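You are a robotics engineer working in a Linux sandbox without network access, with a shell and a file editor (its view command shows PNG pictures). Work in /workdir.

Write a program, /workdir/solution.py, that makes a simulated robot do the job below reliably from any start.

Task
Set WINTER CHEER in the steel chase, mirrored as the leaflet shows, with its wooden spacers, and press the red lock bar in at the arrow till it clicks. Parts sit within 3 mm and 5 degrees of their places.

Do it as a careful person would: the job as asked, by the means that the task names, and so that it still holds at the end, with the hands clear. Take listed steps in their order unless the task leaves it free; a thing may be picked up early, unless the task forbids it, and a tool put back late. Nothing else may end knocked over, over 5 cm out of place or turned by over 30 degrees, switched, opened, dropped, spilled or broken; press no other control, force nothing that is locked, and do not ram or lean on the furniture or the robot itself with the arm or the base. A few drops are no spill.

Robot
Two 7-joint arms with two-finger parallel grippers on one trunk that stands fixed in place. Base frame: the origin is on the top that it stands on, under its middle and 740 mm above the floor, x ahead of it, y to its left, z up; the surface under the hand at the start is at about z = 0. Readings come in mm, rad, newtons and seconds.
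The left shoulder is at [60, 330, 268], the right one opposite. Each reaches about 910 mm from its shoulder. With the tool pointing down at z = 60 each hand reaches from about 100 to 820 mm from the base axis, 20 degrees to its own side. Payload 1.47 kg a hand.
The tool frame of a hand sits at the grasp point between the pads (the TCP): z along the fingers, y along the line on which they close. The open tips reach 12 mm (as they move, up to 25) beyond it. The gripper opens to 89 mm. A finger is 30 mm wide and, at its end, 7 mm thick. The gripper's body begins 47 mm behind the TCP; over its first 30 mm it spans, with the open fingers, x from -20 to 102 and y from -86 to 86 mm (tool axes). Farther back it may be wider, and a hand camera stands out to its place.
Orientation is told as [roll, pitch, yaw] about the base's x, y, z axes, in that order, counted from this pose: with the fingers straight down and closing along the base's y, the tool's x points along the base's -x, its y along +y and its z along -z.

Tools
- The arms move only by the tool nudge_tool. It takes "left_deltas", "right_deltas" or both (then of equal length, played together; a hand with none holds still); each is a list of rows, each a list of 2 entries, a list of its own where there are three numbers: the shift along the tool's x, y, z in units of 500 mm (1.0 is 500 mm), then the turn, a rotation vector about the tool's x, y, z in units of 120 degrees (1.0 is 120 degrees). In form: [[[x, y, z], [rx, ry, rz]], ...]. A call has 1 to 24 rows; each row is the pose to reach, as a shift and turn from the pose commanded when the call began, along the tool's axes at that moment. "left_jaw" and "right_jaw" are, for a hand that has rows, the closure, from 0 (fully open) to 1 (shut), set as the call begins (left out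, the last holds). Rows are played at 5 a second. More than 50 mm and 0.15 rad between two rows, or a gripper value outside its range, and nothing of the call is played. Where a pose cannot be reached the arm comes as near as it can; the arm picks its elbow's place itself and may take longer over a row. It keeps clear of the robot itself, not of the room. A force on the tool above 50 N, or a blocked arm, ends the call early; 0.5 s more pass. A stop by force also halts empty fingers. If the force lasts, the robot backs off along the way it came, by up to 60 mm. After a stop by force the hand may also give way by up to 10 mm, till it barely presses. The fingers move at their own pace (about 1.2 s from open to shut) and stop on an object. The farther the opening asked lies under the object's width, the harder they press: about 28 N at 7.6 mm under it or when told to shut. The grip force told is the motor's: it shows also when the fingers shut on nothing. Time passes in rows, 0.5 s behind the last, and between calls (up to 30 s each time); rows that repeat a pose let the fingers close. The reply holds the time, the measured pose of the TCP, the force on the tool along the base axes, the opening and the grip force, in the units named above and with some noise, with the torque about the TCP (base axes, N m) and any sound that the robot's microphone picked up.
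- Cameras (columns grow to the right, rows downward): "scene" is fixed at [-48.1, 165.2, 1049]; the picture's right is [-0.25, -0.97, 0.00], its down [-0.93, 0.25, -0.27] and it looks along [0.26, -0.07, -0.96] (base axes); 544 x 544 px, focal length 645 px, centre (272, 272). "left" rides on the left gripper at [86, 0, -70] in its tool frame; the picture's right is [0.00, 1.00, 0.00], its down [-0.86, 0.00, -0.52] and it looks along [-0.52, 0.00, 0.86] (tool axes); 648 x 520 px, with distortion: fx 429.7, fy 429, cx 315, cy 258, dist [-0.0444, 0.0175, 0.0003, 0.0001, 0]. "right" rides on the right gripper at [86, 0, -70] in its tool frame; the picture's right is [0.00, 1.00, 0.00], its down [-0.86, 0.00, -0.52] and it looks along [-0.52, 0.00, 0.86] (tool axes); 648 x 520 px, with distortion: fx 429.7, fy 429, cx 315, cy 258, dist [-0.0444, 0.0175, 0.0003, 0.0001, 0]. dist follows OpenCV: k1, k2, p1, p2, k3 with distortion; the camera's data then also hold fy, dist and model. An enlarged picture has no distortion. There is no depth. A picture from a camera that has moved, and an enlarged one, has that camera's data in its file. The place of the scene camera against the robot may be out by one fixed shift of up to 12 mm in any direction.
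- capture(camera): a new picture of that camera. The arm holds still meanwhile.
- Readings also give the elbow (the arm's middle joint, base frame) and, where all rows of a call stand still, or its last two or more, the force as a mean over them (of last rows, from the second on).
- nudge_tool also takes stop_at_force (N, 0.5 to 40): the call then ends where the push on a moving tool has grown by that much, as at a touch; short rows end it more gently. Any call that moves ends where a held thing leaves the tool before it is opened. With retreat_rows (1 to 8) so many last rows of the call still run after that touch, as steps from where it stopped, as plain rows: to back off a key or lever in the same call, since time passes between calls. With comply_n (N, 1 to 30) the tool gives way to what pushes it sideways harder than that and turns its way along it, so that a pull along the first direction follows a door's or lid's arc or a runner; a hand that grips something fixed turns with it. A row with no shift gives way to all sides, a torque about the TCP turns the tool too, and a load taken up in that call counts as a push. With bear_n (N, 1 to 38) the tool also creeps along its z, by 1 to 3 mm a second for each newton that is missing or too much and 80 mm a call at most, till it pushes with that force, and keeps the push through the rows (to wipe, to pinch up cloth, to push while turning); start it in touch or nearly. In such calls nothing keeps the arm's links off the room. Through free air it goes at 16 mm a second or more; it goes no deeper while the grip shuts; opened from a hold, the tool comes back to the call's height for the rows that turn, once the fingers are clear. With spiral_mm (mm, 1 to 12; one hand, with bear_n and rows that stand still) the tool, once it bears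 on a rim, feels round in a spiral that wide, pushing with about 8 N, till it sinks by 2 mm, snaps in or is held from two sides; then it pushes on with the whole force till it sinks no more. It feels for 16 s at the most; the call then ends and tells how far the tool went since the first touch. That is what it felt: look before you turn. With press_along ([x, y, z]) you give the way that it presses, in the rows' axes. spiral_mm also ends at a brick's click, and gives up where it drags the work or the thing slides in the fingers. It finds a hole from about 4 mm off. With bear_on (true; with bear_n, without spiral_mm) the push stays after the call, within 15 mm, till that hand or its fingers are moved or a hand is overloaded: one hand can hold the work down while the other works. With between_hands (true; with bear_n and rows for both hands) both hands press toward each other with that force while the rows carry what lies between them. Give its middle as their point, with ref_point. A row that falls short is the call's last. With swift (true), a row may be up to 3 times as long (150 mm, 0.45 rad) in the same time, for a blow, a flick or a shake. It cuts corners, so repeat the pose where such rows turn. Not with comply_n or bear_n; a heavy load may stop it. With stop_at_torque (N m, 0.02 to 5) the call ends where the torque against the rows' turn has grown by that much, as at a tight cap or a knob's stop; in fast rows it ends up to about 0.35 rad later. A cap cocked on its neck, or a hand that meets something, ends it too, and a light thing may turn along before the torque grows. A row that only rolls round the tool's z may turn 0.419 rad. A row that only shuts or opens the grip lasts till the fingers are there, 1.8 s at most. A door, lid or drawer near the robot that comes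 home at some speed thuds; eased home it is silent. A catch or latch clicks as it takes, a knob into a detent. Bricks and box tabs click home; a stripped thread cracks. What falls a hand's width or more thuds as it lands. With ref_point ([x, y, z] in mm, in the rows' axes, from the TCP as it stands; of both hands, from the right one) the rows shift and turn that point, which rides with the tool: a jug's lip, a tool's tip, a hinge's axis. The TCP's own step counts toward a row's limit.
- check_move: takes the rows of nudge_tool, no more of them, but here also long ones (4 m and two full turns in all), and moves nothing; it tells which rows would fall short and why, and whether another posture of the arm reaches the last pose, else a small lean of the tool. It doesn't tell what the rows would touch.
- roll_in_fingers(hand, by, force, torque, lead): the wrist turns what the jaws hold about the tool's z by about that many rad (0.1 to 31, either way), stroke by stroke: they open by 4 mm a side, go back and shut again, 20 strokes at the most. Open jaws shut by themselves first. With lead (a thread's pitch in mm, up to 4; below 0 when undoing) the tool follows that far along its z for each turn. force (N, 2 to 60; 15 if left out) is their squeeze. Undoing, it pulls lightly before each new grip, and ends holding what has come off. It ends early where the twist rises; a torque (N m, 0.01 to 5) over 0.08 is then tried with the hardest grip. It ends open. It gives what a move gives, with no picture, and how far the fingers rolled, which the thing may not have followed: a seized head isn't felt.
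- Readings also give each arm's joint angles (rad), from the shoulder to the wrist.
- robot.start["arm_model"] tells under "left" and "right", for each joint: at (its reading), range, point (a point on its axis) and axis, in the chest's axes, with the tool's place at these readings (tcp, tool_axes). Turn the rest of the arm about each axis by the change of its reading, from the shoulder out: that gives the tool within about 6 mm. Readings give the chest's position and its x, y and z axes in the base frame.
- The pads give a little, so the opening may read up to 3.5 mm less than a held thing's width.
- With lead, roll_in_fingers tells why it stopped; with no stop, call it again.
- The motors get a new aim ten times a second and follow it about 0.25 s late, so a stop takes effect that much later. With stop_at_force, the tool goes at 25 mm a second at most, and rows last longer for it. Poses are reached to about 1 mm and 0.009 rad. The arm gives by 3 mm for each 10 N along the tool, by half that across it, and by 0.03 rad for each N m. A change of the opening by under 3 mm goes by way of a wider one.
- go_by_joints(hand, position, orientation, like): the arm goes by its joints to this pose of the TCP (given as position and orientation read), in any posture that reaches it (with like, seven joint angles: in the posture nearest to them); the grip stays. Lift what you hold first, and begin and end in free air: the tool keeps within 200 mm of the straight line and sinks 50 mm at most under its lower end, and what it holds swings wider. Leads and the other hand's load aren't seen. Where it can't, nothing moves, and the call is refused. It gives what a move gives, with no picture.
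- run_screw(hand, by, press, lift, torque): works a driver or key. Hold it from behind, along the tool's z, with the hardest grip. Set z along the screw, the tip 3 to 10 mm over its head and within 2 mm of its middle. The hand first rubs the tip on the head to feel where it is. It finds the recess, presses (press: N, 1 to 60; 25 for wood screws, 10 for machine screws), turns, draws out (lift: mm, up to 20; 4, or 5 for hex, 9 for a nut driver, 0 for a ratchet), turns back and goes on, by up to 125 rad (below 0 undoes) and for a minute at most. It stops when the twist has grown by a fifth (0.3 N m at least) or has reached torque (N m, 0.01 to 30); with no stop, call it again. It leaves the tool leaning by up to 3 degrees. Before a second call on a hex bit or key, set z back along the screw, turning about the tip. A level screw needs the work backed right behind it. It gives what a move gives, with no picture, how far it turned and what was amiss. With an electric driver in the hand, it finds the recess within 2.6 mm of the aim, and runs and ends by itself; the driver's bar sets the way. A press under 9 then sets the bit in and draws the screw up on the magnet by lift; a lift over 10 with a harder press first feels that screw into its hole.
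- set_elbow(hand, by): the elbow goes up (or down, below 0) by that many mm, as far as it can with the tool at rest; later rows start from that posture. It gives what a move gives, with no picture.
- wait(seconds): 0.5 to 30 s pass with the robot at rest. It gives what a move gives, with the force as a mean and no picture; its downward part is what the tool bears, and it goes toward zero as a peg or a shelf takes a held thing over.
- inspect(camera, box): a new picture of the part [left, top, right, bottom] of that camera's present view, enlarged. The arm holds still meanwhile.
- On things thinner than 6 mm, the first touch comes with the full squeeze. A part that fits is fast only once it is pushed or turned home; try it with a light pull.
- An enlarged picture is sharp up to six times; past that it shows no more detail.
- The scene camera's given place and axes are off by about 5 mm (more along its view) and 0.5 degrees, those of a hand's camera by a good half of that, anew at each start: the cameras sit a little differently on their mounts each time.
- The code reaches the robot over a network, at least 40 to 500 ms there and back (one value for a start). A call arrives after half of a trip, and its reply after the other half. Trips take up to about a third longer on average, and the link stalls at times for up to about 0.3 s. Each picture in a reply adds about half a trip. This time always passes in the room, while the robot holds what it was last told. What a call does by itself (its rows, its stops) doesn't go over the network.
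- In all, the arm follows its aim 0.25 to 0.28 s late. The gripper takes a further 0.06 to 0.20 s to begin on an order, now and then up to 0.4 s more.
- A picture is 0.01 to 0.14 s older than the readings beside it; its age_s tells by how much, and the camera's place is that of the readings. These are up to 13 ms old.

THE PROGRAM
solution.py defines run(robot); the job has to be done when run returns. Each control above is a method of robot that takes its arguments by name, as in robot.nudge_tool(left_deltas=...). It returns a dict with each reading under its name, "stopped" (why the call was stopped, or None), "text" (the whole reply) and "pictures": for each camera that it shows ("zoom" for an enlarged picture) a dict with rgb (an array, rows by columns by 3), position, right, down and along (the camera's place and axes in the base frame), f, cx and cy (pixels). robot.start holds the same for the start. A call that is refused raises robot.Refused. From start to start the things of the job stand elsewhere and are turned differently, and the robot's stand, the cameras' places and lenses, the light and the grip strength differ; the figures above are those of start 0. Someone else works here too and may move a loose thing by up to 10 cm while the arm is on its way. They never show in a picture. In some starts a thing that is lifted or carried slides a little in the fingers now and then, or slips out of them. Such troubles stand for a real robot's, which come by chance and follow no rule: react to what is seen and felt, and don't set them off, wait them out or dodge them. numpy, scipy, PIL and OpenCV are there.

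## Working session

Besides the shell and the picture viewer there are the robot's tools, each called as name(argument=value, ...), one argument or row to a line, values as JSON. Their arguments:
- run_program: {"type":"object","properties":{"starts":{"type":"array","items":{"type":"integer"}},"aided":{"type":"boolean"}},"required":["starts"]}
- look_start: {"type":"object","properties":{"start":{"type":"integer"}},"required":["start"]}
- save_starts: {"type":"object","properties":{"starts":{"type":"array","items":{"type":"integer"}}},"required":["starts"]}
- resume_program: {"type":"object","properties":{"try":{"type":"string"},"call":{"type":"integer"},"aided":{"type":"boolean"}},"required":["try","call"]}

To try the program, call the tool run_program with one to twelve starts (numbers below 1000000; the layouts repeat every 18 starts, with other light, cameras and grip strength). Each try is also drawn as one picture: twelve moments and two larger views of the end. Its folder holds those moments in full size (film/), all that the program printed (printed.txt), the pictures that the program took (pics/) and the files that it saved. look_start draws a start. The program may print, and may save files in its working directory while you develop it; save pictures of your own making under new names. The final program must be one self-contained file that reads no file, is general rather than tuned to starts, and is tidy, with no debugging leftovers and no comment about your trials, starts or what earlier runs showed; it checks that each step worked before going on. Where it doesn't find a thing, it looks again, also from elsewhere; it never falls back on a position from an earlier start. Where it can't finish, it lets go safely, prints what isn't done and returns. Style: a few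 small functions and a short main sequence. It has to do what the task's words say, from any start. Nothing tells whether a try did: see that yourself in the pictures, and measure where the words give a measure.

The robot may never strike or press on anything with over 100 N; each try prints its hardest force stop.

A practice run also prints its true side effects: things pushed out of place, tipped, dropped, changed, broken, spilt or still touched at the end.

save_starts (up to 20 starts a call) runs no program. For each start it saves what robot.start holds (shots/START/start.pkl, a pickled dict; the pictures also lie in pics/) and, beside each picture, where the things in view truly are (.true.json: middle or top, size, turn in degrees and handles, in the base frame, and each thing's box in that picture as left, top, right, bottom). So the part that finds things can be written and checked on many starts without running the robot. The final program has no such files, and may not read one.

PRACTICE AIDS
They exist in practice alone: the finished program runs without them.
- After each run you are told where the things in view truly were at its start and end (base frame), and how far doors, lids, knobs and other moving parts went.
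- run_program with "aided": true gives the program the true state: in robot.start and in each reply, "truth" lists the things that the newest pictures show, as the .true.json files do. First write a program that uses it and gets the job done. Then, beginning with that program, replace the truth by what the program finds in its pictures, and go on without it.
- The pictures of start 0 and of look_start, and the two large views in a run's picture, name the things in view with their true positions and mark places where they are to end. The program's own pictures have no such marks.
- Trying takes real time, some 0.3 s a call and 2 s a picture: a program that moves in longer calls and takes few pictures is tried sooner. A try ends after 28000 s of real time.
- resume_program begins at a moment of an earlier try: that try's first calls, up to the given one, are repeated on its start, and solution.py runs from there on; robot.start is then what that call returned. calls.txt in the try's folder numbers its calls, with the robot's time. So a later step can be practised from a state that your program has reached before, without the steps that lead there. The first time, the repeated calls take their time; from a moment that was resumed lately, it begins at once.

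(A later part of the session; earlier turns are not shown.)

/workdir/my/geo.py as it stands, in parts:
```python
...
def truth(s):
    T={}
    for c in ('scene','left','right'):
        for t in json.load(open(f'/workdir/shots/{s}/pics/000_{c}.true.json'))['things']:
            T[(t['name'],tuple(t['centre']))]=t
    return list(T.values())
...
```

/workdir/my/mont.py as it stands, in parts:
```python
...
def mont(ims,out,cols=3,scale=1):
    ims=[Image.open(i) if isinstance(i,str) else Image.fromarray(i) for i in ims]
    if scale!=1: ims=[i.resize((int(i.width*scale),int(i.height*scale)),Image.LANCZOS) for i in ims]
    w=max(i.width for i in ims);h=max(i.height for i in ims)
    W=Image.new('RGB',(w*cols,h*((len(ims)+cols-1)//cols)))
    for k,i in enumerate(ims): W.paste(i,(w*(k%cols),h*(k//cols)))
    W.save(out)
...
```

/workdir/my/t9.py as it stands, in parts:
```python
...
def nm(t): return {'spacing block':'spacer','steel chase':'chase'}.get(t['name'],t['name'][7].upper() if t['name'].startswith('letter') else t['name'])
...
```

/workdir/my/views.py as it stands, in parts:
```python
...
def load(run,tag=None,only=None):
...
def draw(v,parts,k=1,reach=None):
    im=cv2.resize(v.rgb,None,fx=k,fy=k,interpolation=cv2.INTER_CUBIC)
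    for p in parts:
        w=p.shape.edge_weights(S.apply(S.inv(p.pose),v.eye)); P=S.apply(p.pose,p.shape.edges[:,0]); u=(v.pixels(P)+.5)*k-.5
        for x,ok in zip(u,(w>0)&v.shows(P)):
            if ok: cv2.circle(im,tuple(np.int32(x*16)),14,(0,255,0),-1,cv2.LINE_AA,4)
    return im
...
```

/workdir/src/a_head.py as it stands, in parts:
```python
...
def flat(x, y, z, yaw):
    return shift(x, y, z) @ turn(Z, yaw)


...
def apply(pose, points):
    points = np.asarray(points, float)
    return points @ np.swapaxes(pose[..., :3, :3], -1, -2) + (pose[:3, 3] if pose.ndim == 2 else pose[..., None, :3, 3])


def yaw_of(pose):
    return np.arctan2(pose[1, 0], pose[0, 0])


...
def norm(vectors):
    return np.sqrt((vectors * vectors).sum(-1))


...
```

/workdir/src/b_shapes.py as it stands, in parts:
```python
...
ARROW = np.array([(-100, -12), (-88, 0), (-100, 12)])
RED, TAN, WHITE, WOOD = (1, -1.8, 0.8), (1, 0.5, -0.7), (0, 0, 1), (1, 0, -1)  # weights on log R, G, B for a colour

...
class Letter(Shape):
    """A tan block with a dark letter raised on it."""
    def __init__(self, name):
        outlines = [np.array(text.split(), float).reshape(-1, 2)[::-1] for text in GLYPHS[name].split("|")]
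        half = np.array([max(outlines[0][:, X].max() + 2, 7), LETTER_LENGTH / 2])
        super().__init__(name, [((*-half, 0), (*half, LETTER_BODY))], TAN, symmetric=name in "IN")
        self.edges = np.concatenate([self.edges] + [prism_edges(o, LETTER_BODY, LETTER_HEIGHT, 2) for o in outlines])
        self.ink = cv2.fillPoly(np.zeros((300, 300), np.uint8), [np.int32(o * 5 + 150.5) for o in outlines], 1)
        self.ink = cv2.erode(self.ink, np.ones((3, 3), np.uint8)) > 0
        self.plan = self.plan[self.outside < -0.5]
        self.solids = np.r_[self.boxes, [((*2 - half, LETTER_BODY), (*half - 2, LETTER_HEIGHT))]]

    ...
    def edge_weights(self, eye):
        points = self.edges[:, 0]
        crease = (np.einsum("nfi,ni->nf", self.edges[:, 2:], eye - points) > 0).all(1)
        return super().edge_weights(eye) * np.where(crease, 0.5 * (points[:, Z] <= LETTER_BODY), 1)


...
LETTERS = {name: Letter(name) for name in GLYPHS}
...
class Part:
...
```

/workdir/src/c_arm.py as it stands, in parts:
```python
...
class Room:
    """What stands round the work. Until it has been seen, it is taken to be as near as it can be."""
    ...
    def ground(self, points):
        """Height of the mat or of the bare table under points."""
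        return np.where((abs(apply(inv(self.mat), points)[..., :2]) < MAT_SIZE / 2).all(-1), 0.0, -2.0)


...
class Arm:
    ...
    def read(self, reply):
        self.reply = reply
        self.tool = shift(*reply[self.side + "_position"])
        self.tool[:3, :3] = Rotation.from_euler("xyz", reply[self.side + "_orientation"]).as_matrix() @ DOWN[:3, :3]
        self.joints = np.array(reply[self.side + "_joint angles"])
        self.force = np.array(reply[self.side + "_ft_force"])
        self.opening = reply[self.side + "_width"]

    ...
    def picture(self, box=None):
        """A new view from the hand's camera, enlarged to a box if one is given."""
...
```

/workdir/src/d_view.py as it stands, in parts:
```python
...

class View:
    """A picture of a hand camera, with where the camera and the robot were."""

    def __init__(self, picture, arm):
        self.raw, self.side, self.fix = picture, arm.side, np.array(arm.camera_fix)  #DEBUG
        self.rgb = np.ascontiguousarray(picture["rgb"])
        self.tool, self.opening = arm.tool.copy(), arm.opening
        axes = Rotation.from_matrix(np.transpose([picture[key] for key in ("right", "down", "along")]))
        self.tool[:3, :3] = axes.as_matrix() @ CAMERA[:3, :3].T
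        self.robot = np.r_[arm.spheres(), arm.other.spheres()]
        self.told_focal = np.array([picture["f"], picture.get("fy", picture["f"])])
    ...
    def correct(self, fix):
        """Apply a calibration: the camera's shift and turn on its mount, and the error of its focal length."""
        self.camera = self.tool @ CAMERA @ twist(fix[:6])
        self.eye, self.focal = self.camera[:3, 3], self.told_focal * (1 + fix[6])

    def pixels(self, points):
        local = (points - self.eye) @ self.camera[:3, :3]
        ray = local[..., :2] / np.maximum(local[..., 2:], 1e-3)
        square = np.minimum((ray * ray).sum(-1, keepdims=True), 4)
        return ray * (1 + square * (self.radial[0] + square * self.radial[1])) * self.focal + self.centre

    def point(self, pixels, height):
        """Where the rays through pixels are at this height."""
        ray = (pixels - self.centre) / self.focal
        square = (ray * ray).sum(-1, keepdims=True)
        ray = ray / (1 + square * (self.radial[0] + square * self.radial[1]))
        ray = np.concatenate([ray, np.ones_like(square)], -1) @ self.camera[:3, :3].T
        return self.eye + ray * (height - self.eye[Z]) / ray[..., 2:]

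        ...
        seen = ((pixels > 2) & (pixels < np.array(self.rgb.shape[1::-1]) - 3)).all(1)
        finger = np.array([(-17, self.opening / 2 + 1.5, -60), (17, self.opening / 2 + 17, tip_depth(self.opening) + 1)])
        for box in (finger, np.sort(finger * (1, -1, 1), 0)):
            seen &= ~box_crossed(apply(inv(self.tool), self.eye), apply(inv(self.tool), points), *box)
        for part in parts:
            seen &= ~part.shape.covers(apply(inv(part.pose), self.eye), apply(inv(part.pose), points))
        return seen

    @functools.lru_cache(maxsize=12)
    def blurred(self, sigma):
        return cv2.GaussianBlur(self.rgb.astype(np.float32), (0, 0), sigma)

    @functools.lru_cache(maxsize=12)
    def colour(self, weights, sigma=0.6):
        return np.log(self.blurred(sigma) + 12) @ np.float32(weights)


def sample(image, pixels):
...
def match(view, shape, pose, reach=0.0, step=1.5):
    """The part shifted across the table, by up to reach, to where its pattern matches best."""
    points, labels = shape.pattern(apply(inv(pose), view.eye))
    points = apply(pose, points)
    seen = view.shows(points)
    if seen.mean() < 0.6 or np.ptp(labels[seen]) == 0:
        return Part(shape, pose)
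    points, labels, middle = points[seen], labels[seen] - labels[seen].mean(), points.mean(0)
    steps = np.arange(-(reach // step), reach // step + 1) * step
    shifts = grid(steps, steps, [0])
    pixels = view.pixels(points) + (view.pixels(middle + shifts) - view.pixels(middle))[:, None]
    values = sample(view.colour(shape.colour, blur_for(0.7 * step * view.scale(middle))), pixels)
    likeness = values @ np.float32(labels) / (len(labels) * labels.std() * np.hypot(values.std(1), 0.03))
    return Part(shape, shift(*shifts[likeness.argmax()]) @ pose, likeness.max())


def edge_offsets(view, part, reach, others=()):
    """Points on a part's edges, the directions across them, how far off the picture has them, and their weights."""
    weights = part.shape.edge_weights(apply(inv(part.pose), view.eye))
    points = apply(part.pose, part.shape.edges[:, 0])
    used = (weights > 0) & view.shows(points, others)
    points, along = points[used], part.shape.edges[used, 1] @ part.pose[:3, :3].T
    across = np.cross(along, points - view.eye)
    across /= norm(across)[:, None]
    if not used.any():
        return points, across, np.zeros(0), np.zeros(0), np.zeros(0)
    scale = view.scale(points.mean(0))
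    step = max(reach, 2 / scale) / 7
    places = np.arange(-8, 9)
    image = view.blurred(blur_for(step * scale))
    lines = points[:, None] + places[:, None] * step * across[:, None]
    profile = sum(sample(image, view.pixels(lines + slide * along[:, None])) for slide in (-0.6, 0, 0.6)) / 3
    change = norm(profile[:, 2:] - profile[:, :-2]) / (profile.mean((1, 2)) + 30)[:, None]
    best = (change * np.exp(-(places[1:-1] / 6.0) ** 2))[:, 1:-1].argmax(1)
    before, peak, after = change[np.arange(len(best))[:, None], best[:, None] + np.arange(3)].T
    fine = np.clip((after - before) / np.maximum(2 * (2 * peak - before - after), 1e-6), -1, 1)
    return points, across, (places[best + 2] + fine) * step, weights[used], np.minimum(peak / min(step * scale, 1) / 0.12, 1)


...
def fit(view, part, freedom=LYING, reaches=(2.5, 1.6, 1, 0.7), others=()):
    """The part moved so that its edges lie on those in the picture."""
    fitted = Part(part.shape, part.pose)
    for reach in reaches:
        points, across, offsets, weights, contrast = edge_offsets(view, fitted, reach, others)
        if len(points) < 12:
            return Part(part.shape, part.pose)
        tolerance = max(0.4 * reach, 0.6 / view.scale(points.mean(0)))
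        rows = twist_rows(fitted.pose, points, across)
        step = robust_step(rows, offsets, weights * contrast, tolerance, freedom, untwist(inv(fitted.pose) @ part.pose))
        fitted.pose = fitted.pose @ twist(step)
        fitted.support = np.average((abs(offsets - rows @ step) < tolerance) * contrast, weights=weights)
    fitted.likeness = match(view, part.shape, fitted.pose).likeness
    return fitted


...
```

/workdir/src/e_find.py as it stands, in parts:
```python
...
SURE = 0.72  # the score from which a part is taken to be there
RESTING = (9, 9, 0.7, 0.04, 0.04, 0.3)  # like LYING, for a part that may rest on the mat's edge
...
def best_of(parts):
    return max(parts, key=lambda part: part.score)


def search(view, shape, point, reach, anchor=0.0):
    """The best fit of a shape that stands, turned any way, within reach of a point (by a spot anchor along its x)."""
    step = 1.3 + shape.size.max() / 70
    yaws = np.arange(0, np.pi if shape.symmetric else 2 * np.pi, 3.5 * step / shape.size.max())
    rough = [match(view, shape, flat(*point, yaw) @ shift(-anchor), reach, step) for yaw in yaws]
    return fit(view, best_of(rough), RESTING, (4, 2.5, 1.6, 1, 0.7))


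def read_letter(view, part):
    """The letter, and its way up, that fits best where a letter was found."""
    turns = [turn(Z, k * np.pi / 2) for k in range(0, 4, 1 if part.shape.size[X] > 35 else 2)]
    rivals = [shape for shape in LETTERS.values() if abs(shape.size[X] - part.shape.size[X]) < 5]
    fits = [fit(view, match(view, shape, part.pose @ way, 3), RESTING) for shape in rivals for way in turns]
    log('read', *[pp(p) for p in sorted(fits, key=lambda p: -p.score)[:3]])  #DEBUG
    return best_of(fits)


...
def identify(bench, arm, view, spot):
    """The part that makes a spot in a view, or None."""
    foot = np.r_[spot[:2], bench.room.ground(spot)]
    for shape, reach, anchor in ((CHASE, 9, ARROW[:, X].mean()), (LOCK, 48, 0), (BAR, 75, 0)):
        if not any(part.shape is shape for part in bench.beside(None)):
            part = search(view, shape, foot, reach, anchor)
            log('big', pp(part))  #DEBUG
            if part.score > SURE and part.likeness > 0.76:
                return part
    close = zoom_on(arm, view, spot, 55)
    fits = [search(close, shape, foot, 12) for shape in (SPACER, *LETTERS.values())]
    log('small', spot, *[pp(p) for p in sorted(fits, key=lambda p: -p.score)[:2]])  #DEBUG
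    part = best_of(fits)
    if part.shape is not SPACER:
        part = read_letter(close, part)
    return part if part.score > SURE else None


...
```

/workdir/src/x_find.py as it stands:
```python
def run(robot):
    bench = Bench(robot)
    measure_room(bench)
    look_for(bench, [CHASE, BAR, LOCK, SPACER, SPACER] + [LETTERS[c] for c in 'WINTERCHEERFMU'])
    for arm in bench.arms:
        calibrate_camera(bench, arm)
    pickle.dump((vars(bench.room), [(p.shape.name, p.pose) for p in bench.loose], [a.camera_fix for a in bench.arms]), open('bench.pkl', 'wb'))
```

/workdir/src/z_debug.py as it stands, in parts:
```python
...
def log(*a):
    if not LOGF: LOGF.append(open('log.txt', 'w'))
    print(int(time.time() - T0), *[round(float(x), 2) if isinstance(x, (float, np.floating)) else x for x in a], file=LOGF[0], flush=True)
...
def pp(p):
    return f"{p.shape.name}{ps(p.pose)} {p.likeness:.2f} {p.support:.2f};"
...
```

```bash
cd /workdir/runs; grep -E "big spacing" 008_start5/log.txt | sort -k10 -r | awk '$10>0.55' | head -5; grep -B4 -E "found (R\(275|F|W)" 008_start1/log.txt | grep view;  grep -B1 -E "^(49|53|62|113|115|135) small" 008_start5/log.txt | grep view; cd ../my; cat > sv.py <<'E'
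from views import *; from mont import mont
ims=[]
for a in sys.argv[3:]:
    run,ns=a.split(':'); ims+=[v.rgb for v in load(run,only=[int(n) for n in ns.split(',')])]
mont(ims,'/workdir/my/a.png',int(sys.argv[1]),float(sys.argv[2]))
E
A=$(grep -B4 -E "found (R\(275|F|W)" ../runs/008_start1/log.txt | grep view | awk '{print $3}' | paste -sd,); B=$(grep -B1 -E "^(49|53|62|113|115|135) small" ../runs/008_start5/log.txt | grep view| awk '{print $3}' | paste -sd,); python3 sv.py 3 .7 008_start1:$A 008_start5:$B
```

```text
139 big spacing bar(368.4 -28.0 0.2 / 0.8 -1.0 87.3) 0.69 0.86;
145 big spacing bar(368.3 -29.3 0.2 / 0.9 0.9 87.3) 0.69 0.84;
142 big spacing bar(368.6 -24.4 0.2 / 0.7 0.4 87.2) 0.69 0.89;
197 big spacing bar(369.2 -35.1 -0.0 / 2.9 -0.9 87.2) 0.00 0.77;
33 big spacing bar(370.0 -35.1 0.0 / 1.4 -0.7 87.1) 0.69 0.92;
82 view 24
84 view 25
87 view 26
48 view 12
53 view 13
61 view 15
112 view 28
114 view 29
134 view 36
```

View /workdir/my/a.png

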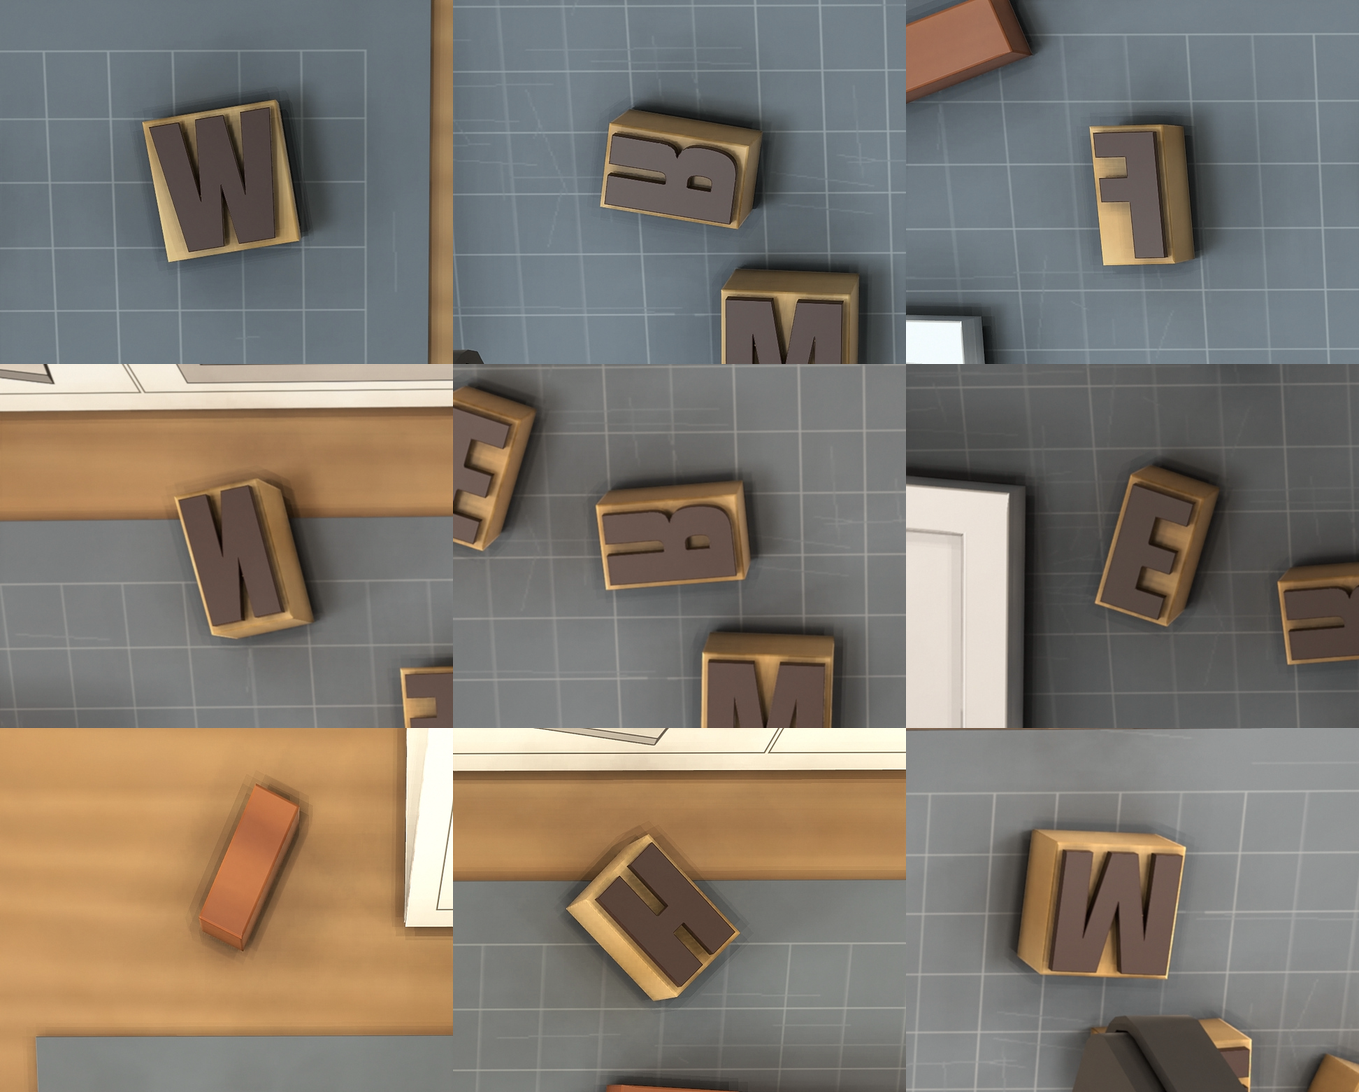

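```bash
cd /workdir/src; python3 - <<'E'
s=open('d_view.py').read()
s=s.replace('''    @functools.lru_cache(maxsize=12)
    def blurred(self, sigma):
        return cv2.GaussianBlur(self.rgb.astype(np.float32), (0, 0), sigma)

    @functools.lru_cache(maxsize=12)
    def colour(self, weights, sigma=0.6):
        return np.log(self.blurred(sigma) + 12) @ np.float32(weights)
''','''    @functools.lru_cache(maxsize=12)
    def levels(self, sigma):
        """The logarithm of the blurred picture."""
        return np.log(cv2.GaussianBlur(self.rgb.astype(np.float32), (0, 0), sigma) + 12)

    @functools.lru_cache(maxsize=12)
    def colour(self, weights, sigma):
        return self.levels(sigma) @ np.float32(weights)
''')
s=s.replace('''    likeness = values @ np.float32(labels) / (len(labels) * labels.std() * np.hypot(values.std(1), 0.03))
''','''    low, high = [values[:, group].mean(1, keepdims=True) for group in (labels < 0, labels > 0)]
    values = np.clip(values, low, high)
    likeness = values @ np.float32(labels) / (len(labels) * labels.std() * np.hypot(values.std(1), 0.02))
''')
s=s.replace("view.blurred(blur_for","view.levels(blur_for")
s=s.replace('''    change = norm(profile[:, 2:] - profile[:, :-2]) / (profile.mean((1, 2)) + 30)[:, None]
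''','''    profile -= SHADE * profile.mean(2, keepdims=True)
    change = norm(profile[:, 2:] - profile[:, :-2])
''').replace("/ 0.12, 1)","/ CONTRAST, 1)")
s=s.replace("fitted.likeness = match(view, part.shape, fitted.pose).likeness","fitted.likeness = match(view, part.shape, fitted.pose, step=0.5).likeness")
s=s.replace('''

class View:''','''SHADE, CONTRAST = 0.7, 0.05  # the share of brightness that edges disregard, and the change that makes a clear edge


class View:''')
open('d_view.py','w').write(s)
s=open('b_shapes.py').read()
s=s.replace("(1, 0.5, -0.7)","(0, 1.25, -1)")
open('b_shapes.py','w').write(s)
s=open('e_find.py').read()
s=s.replace("part.score > SURE and part.likeness > 0.76","part.score > SURE and part.likeness > 0.7")
s=s.replace("fits = [fit(view, match(view, shape, part.pose @ way, 3), RESTING) for","fits = [fit(view, match(view, shape, part.pose @ way, 2, 0.7)) for")
open('e_find.py','w').write(s)
E
./build.sh a_head.py b_shapes.py c_arm.py d_view.py e_find.py x_find.py z_debug.py; cd ../my; cat > t13.py <<'E'
# identification test on saved zoom views
from t9 import *
import re
def cases(run):
    n=0
    for l in open(f'/workdir/runs/{run}/log.txt'):
        w=l.split()
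        if w[1]=='view': n=int(w[2])
        if w[1]=='small': yield n,np.array(re.search(r'\[(.*?)\]',l)[1].split(),float)
S.log=lambda *a:None
if __name__=='__main__':
  bad=[];marg=[];neg=[];pos=[]
  for run in sys.argv[1:]:
    s=int(run.split('start')[1])%18; T=geo.truth(s); C=dict(cases(run))
    for v in load(run,only=list(C)):
        spot=C[v.d['n']]; foot=np.r_[spot[:2],-1]
        t=min(T+list(v.d['truth']),key=lambda t:np.hypot(*(spot[:2]-t['centre'][:2]))); name=nm(t) if np.hypot(*(spot[:2]-t['centre'][:2]))<22 else '-'
        fits=[S.search(v,sh,foot,12) for sh in (S.SPACER,*S.LETTERS.values())]; p=S.best_of(fits)
        if p.shape is not S.SPACER:
            got=[]; o=S.best_of; S.best_of=lambda f:(got.extend(f),o(f))[1]; p=S.read_letter(v,p); S.best_of=o; fits=got
        riv=S.best_of([q for q in fits if q is not p and not(q.shape is p.shape and p.shape.symmetric)] or [S.Part(S.BAR,p.pose)])
        dy=abs((np.degrees(S.yaw_of(p.pose))-t['yaw']+180)%360-180); dy=min(dy,180-dy) if p.shape.symmetric else dy
        tag=f"{s}:{v.d['n']} {name}>{p.shape.name} {p.likeness:.2f}/{p.support:.2f}"
        if name in S.LETTERS or name=='spacer' or (name=='-' and p.shape.name in 'FMU' and p.score>.7):
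            if name!='-' and (p.shape.name!=name or dy>3): bad.append(tag)
            else: pos.append((p.score,tag)); marg.append((round(float(p.score-riv.score),3),tag,riv.shape.name))
        else: neg.append((-p.score,tag))
  print('bad',bad); print('low',len(pos),[x[1] for x in sorted(pos)[:6]]); print('margin',sorted(marg)[:6]); print('neg',[x[1] for x in sorted(neg)[:4]])
E
python3 t13.py 008_start1 & python3 t13.py 008_start5; wait
```

```text
bad []
low 16 ['1:26 ->F 0.82/0.73', '1:15 spacer>spacer 0.94/0.74', '1:28 spacer>spacer 0.94/0.77', '1:25 R>R 0.84/0.89', '1:24 W>W 0.91/0.92', '1:21 R>R 0.91/0.92']
margin [(0.031, '1:12 H>H 0.98/0.96', 'H'), (0.05, '1:25 R>R 0.84/0.89', 'R'), (0.099, '1:17 N>N 0.94/0.91', 'H'), (0.106, '1:21 R>R 0.91/0.92', 'U'), (0.111, '1:26 ->F 0.82/0.73', 'E'), (0.149, '1:13 E>E 0.97/0.91', 'F')]
neg ['1:11 ->spacer 0.55/0.59', '1:8 ->spacer 0.56/0.56', '1:9 spacing bar>spacer 0.63/0.43', '1:10 spacing bar>F 0.60/0.35']
bad []
low 19 ['5:36 ->M 0.76/0.69', '5:12 N>N 0.84/0.66', '5:28 spacer>spacer 0.85/0.72', '5:15 E>E 0.89/0.72', '5:8 spacer>spacer 0.90/0.82', '5:31 I>I 0.88/0.86']
margin [(0.019, '5:29 H>H 0.96/0.84', 'H'), (0.023, '5:12 N>N 0.84/0.66', 'R'), (0.083, '5:13 R>R 0.89/0.89', 'U'), (0.097, '5:41 N>N 0.91/0.86', 'H'), (0.098, '5:15 E>E 0.89/0.72', 'F'), (0.108, '5:18 R>R 0.96/0.90', 'U')]
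neg ['5:61 ->spacer 0.61/0.58', '5:24 ->spacer 0.60/0.58', '5:48 ->spacer 0.50/0.64', '5:39 ->spacer 0.63/0.49']
```

```bash
cd /workdir/my; cat > t14.py <<'E'
from t13 import *
ims=[]
for a in sys.argv[1:]:
    run,n,name=a.split(':'); n=int(n); v=load(run,only=[n])[0]; spot=dict(cases(run))[n]
    p=S.search(v,S.LETTERS.get(name,S.SPACER),np.r_[spot[:2],-1],12); print(S.pp(p))
    u=np.int32(v.pixels(p.top)*2); im=draw(v,[p],2); ims.append(im[max(u[1]-280,0):u[1]+280,max(u[0]-280,0):u[0]+280])
mont(ims,'a.png',3)
E
python3 t14.py 008_start5:36:M 008_start5:12:N 008_start1:26:F 008_start5:15:E 008_start1:25:R 008_start5:29:H
```

```text
M(215.6 -276.6 0.2 / -0.9 -4.8 -93.2) 0.68 0.70;
N(435.9 -154.7 -0.3 / 0.9 3.7 101.2) 0.63 0.69;
F(375.7 -166.5 0.2 / 0.7 -4.9 -88.8) 0.83 0.76;
E(301.3 -191.4 -0.7 / -0.7 1.5 71.2) 0.89 0.71;
R(275.3 -197.1 -0.7 / 1.2 0.7 170.5) 0.84 0.88;
H(436.7 36.5 1.3 / -0.8 0.1 136.8) 0.96 0.82;
```

View /workdir/my/a.png

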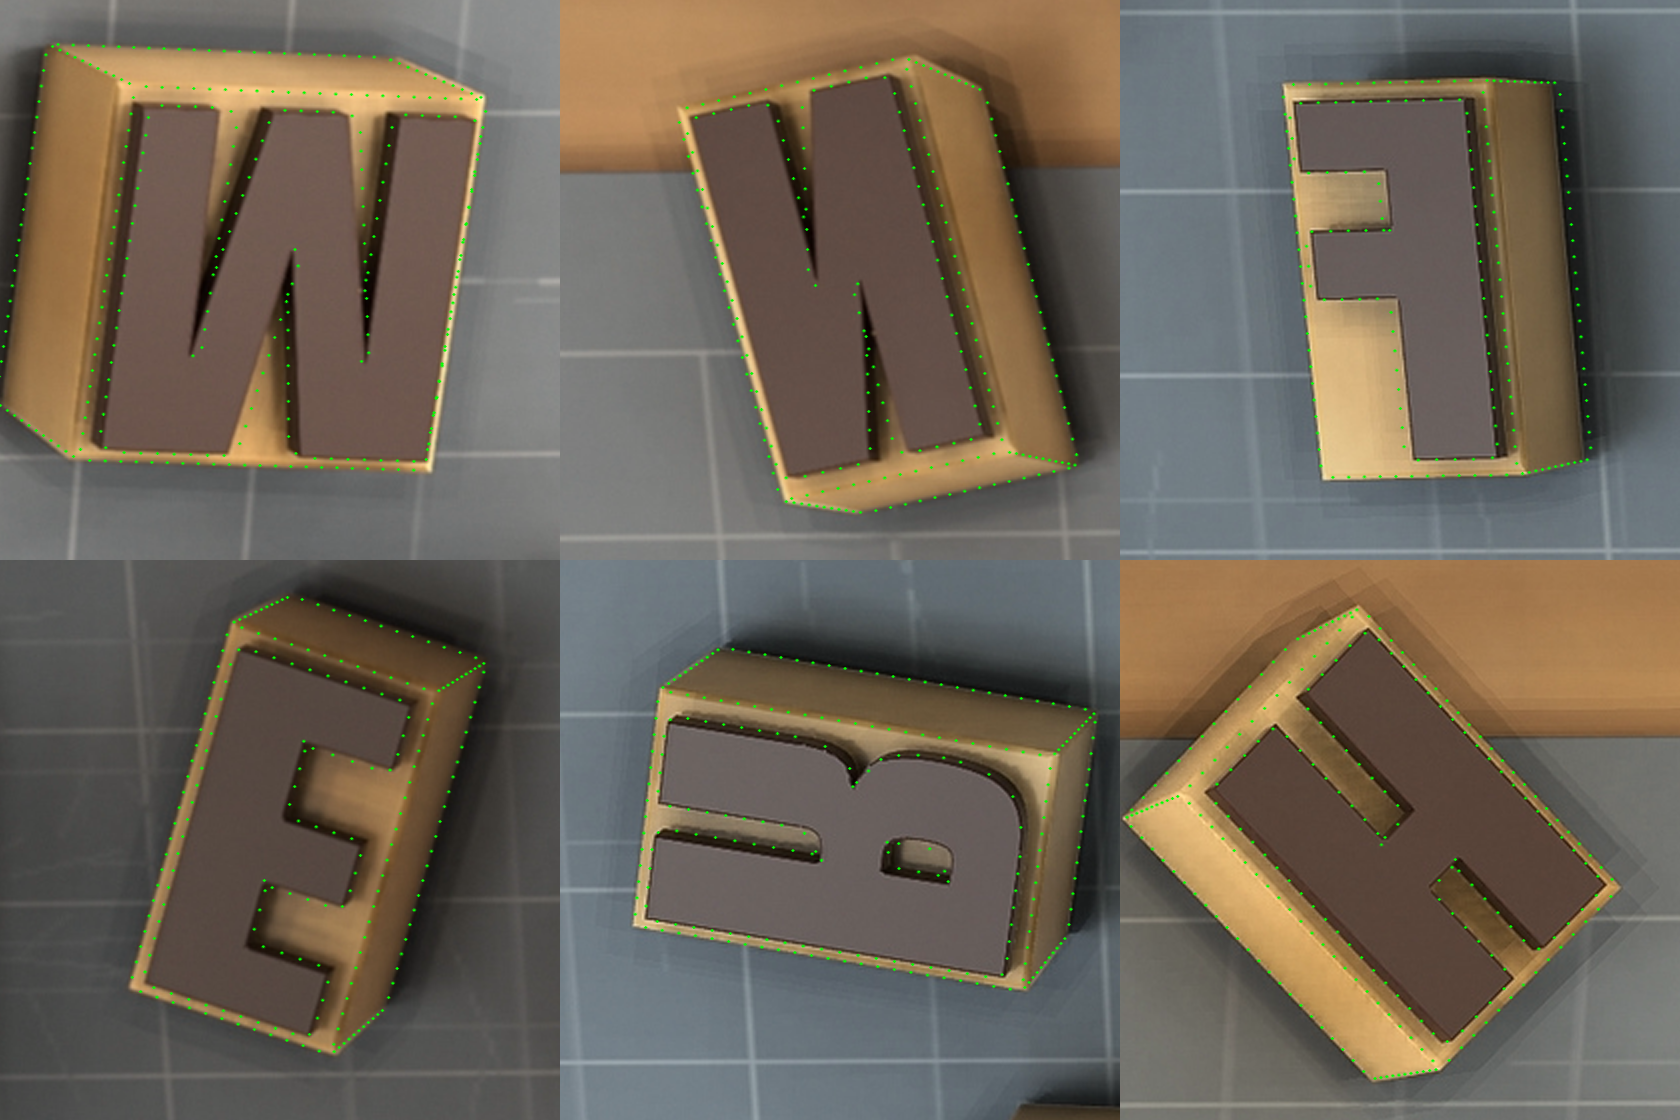

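```bash
cd /workdir/my; cat > t15.py <<'E'
from t13 import *
items=[]
for run in ('008_start1','008_start5'):
    C=dict(cases(run)); room,parts,fix=pickle.load(open(f'/workdir/runs/{run}/bench.pkl','rb'))
    V=load(run); 
    for v in V:
        if v.focal[0]<600: continue
        v.correct(fix[v.side=='right']); c=v.point(np.array([324.,260]),20)
        name,pose=min(parts,key=lambda p:np.hypot(*(p[1][:2,3]-c[:2])))
        if name in S.LETTERS and np.hypot(*(pose[:2,3]-c[:2]))<20:
            p=S.search(v,S.LETTERS[name],np.r_[pose[:2,3],0],6); items.append((v,name,p.pose,S.Room(**room).ground(S.apply(p.pose,p.shape.corners*1.2))))
items=[i for i in items if np.ptp(i[3])==0]
print(len(items))
for H in (22.5,23,23.4):
  for rel in (1.5,2,2.25,2.5,2.75,3):
    S.LETTER_HEIGHT=H; S.LETTER_BODY=H-rel; L={n:S.Letter(n) for n in S.GLYPHS}
    r=[S.fit(v,S.match(v,L[n],S.flat(*pose[:2,3],g[0],S.yaw_of(pose)),2,.5)) for v,n,pose,g in items]
    e=[(lambda o:np.average(np.minimum(abs(o[2]),.4),weights=o[3]*o[4]))(S.edge_offsets(i[0],p,.7)) for i,p in zip(items,r)]
    print(H,rel,np.round([np.mean([p.likeness for p in r]),np.mean([p.support for p in r]),np.min([p.score for p in r]),np.mean(e)],3).tolist())
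E
python3 t15.py
```

```text
43
22.5 1.5 [0.912, 0.803, 0.683, 0.143]
22.5 2 [0.937, 0.865, 0.792, 0.124]
22.5 2.25 [0.945, 0.911, 0.833, 0.112]
22.5 2.5 [0.946, 0.925, 0.826, 0.104]
22.5 2.75 [0.949, 0.924, 0.778, 0.102]
22.5 3 [0.954, 0.915, 0.729, 0.109]
23 1.5 [0.914, 0.78, 0.672, 0.152]
23 2 [0.937, 0.863, 0.768, 0.127]
23 2.25 [0.946, 0.903, 0.841, 0.112]
23 2.5 [0.947, 0.919, 0.828, 0.1]
23 2.75 [0.949, 0.924, 0.744, 0.095]
23 3 [0.954, 0.923, 0.728, 0.1]
23.4 1.5 [0.912, 0.776, 0.645, 0.156]
23.4 2 [0.935, 0.853, 0.682, 0.133]
23.4 2.25 [0.946, 0.886, 0.755, 0.116]
23.4 2.5 [0.947, 0.903, 0.765, 0.102]
23.4 2.75 [0.949, 0.913, 0.75, 0.096]
23.4 3 [0.954, 0.915, 0.738, 0.101]
```

```bash
cd /workdir/src; sed -i 's/prism_edges(o, LETTER_BODY, LETTER_HEIGHT, 2)/prism_edges(o, INK_FOOT, LETTER_HEIGHT, 2)/; s/^LETTER_LENGTH, LETTER_BODY, LETTER_HEIGHT = .*/LETTER_LENGTH, LETTER_BODY, INK_FOOT, LETTER_HEIGHT = 42.0, 20.0, 20.5, 23.0/; s/0.5 \* (points\[:, Z\] <= LETTER_BODY)/0.5 * (points[:, Z] < INK_FOOT)/' b_shapes.py; ./build.sh a_head.py b_shapes.py c_arm.py d_view.py e_find.py x_find.py z_debug.py; cd ../my; sed -i 's/^for H in .*/for H in (0.3,0.5,0.7):/; s/^  for rel in .*/  for rel in (2.25,2.5,2.75,2.99):/; s/S.LETTER_HEIGHT=H; S.LETTER_BODY=H-rel;/S.SHADE=H; S.INK_FOOT=23-rel;/' t15.py; python3 t15.py
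```

```text
43
0.3 2.25 [0.956, 0.899, 0.743, 0.112]
0.3 2.5 [0.956, 0.916, 0.744, 0.104]
0.3 2.75 [0.957, 0.919, 0.739, 0.097]
0.3 2.99 [0.956, 0.919, 0.745, 0.096]
0.5 2.25 [0.957, 0.9, 0.759, 0.113]
0.5 2.5 [0.957, 0.918, 0.744, 0.104]
0.5 2.75 [0.956, 0.922, 0.739, 0.097]
0.5 2.99 [0.955, 0.922, 0.749, 0.096]
0.7 2.25 [0.956, 0.896, 0.759, 0.117]
0.7 2.5 [0.956, 0.917, 0.758, 0.108]
0.7 2.75 [0.955, 0.923, 0.76, 0.101]
0.7 2.99 [0.954, 0.925, 0.735, 0.1]
```

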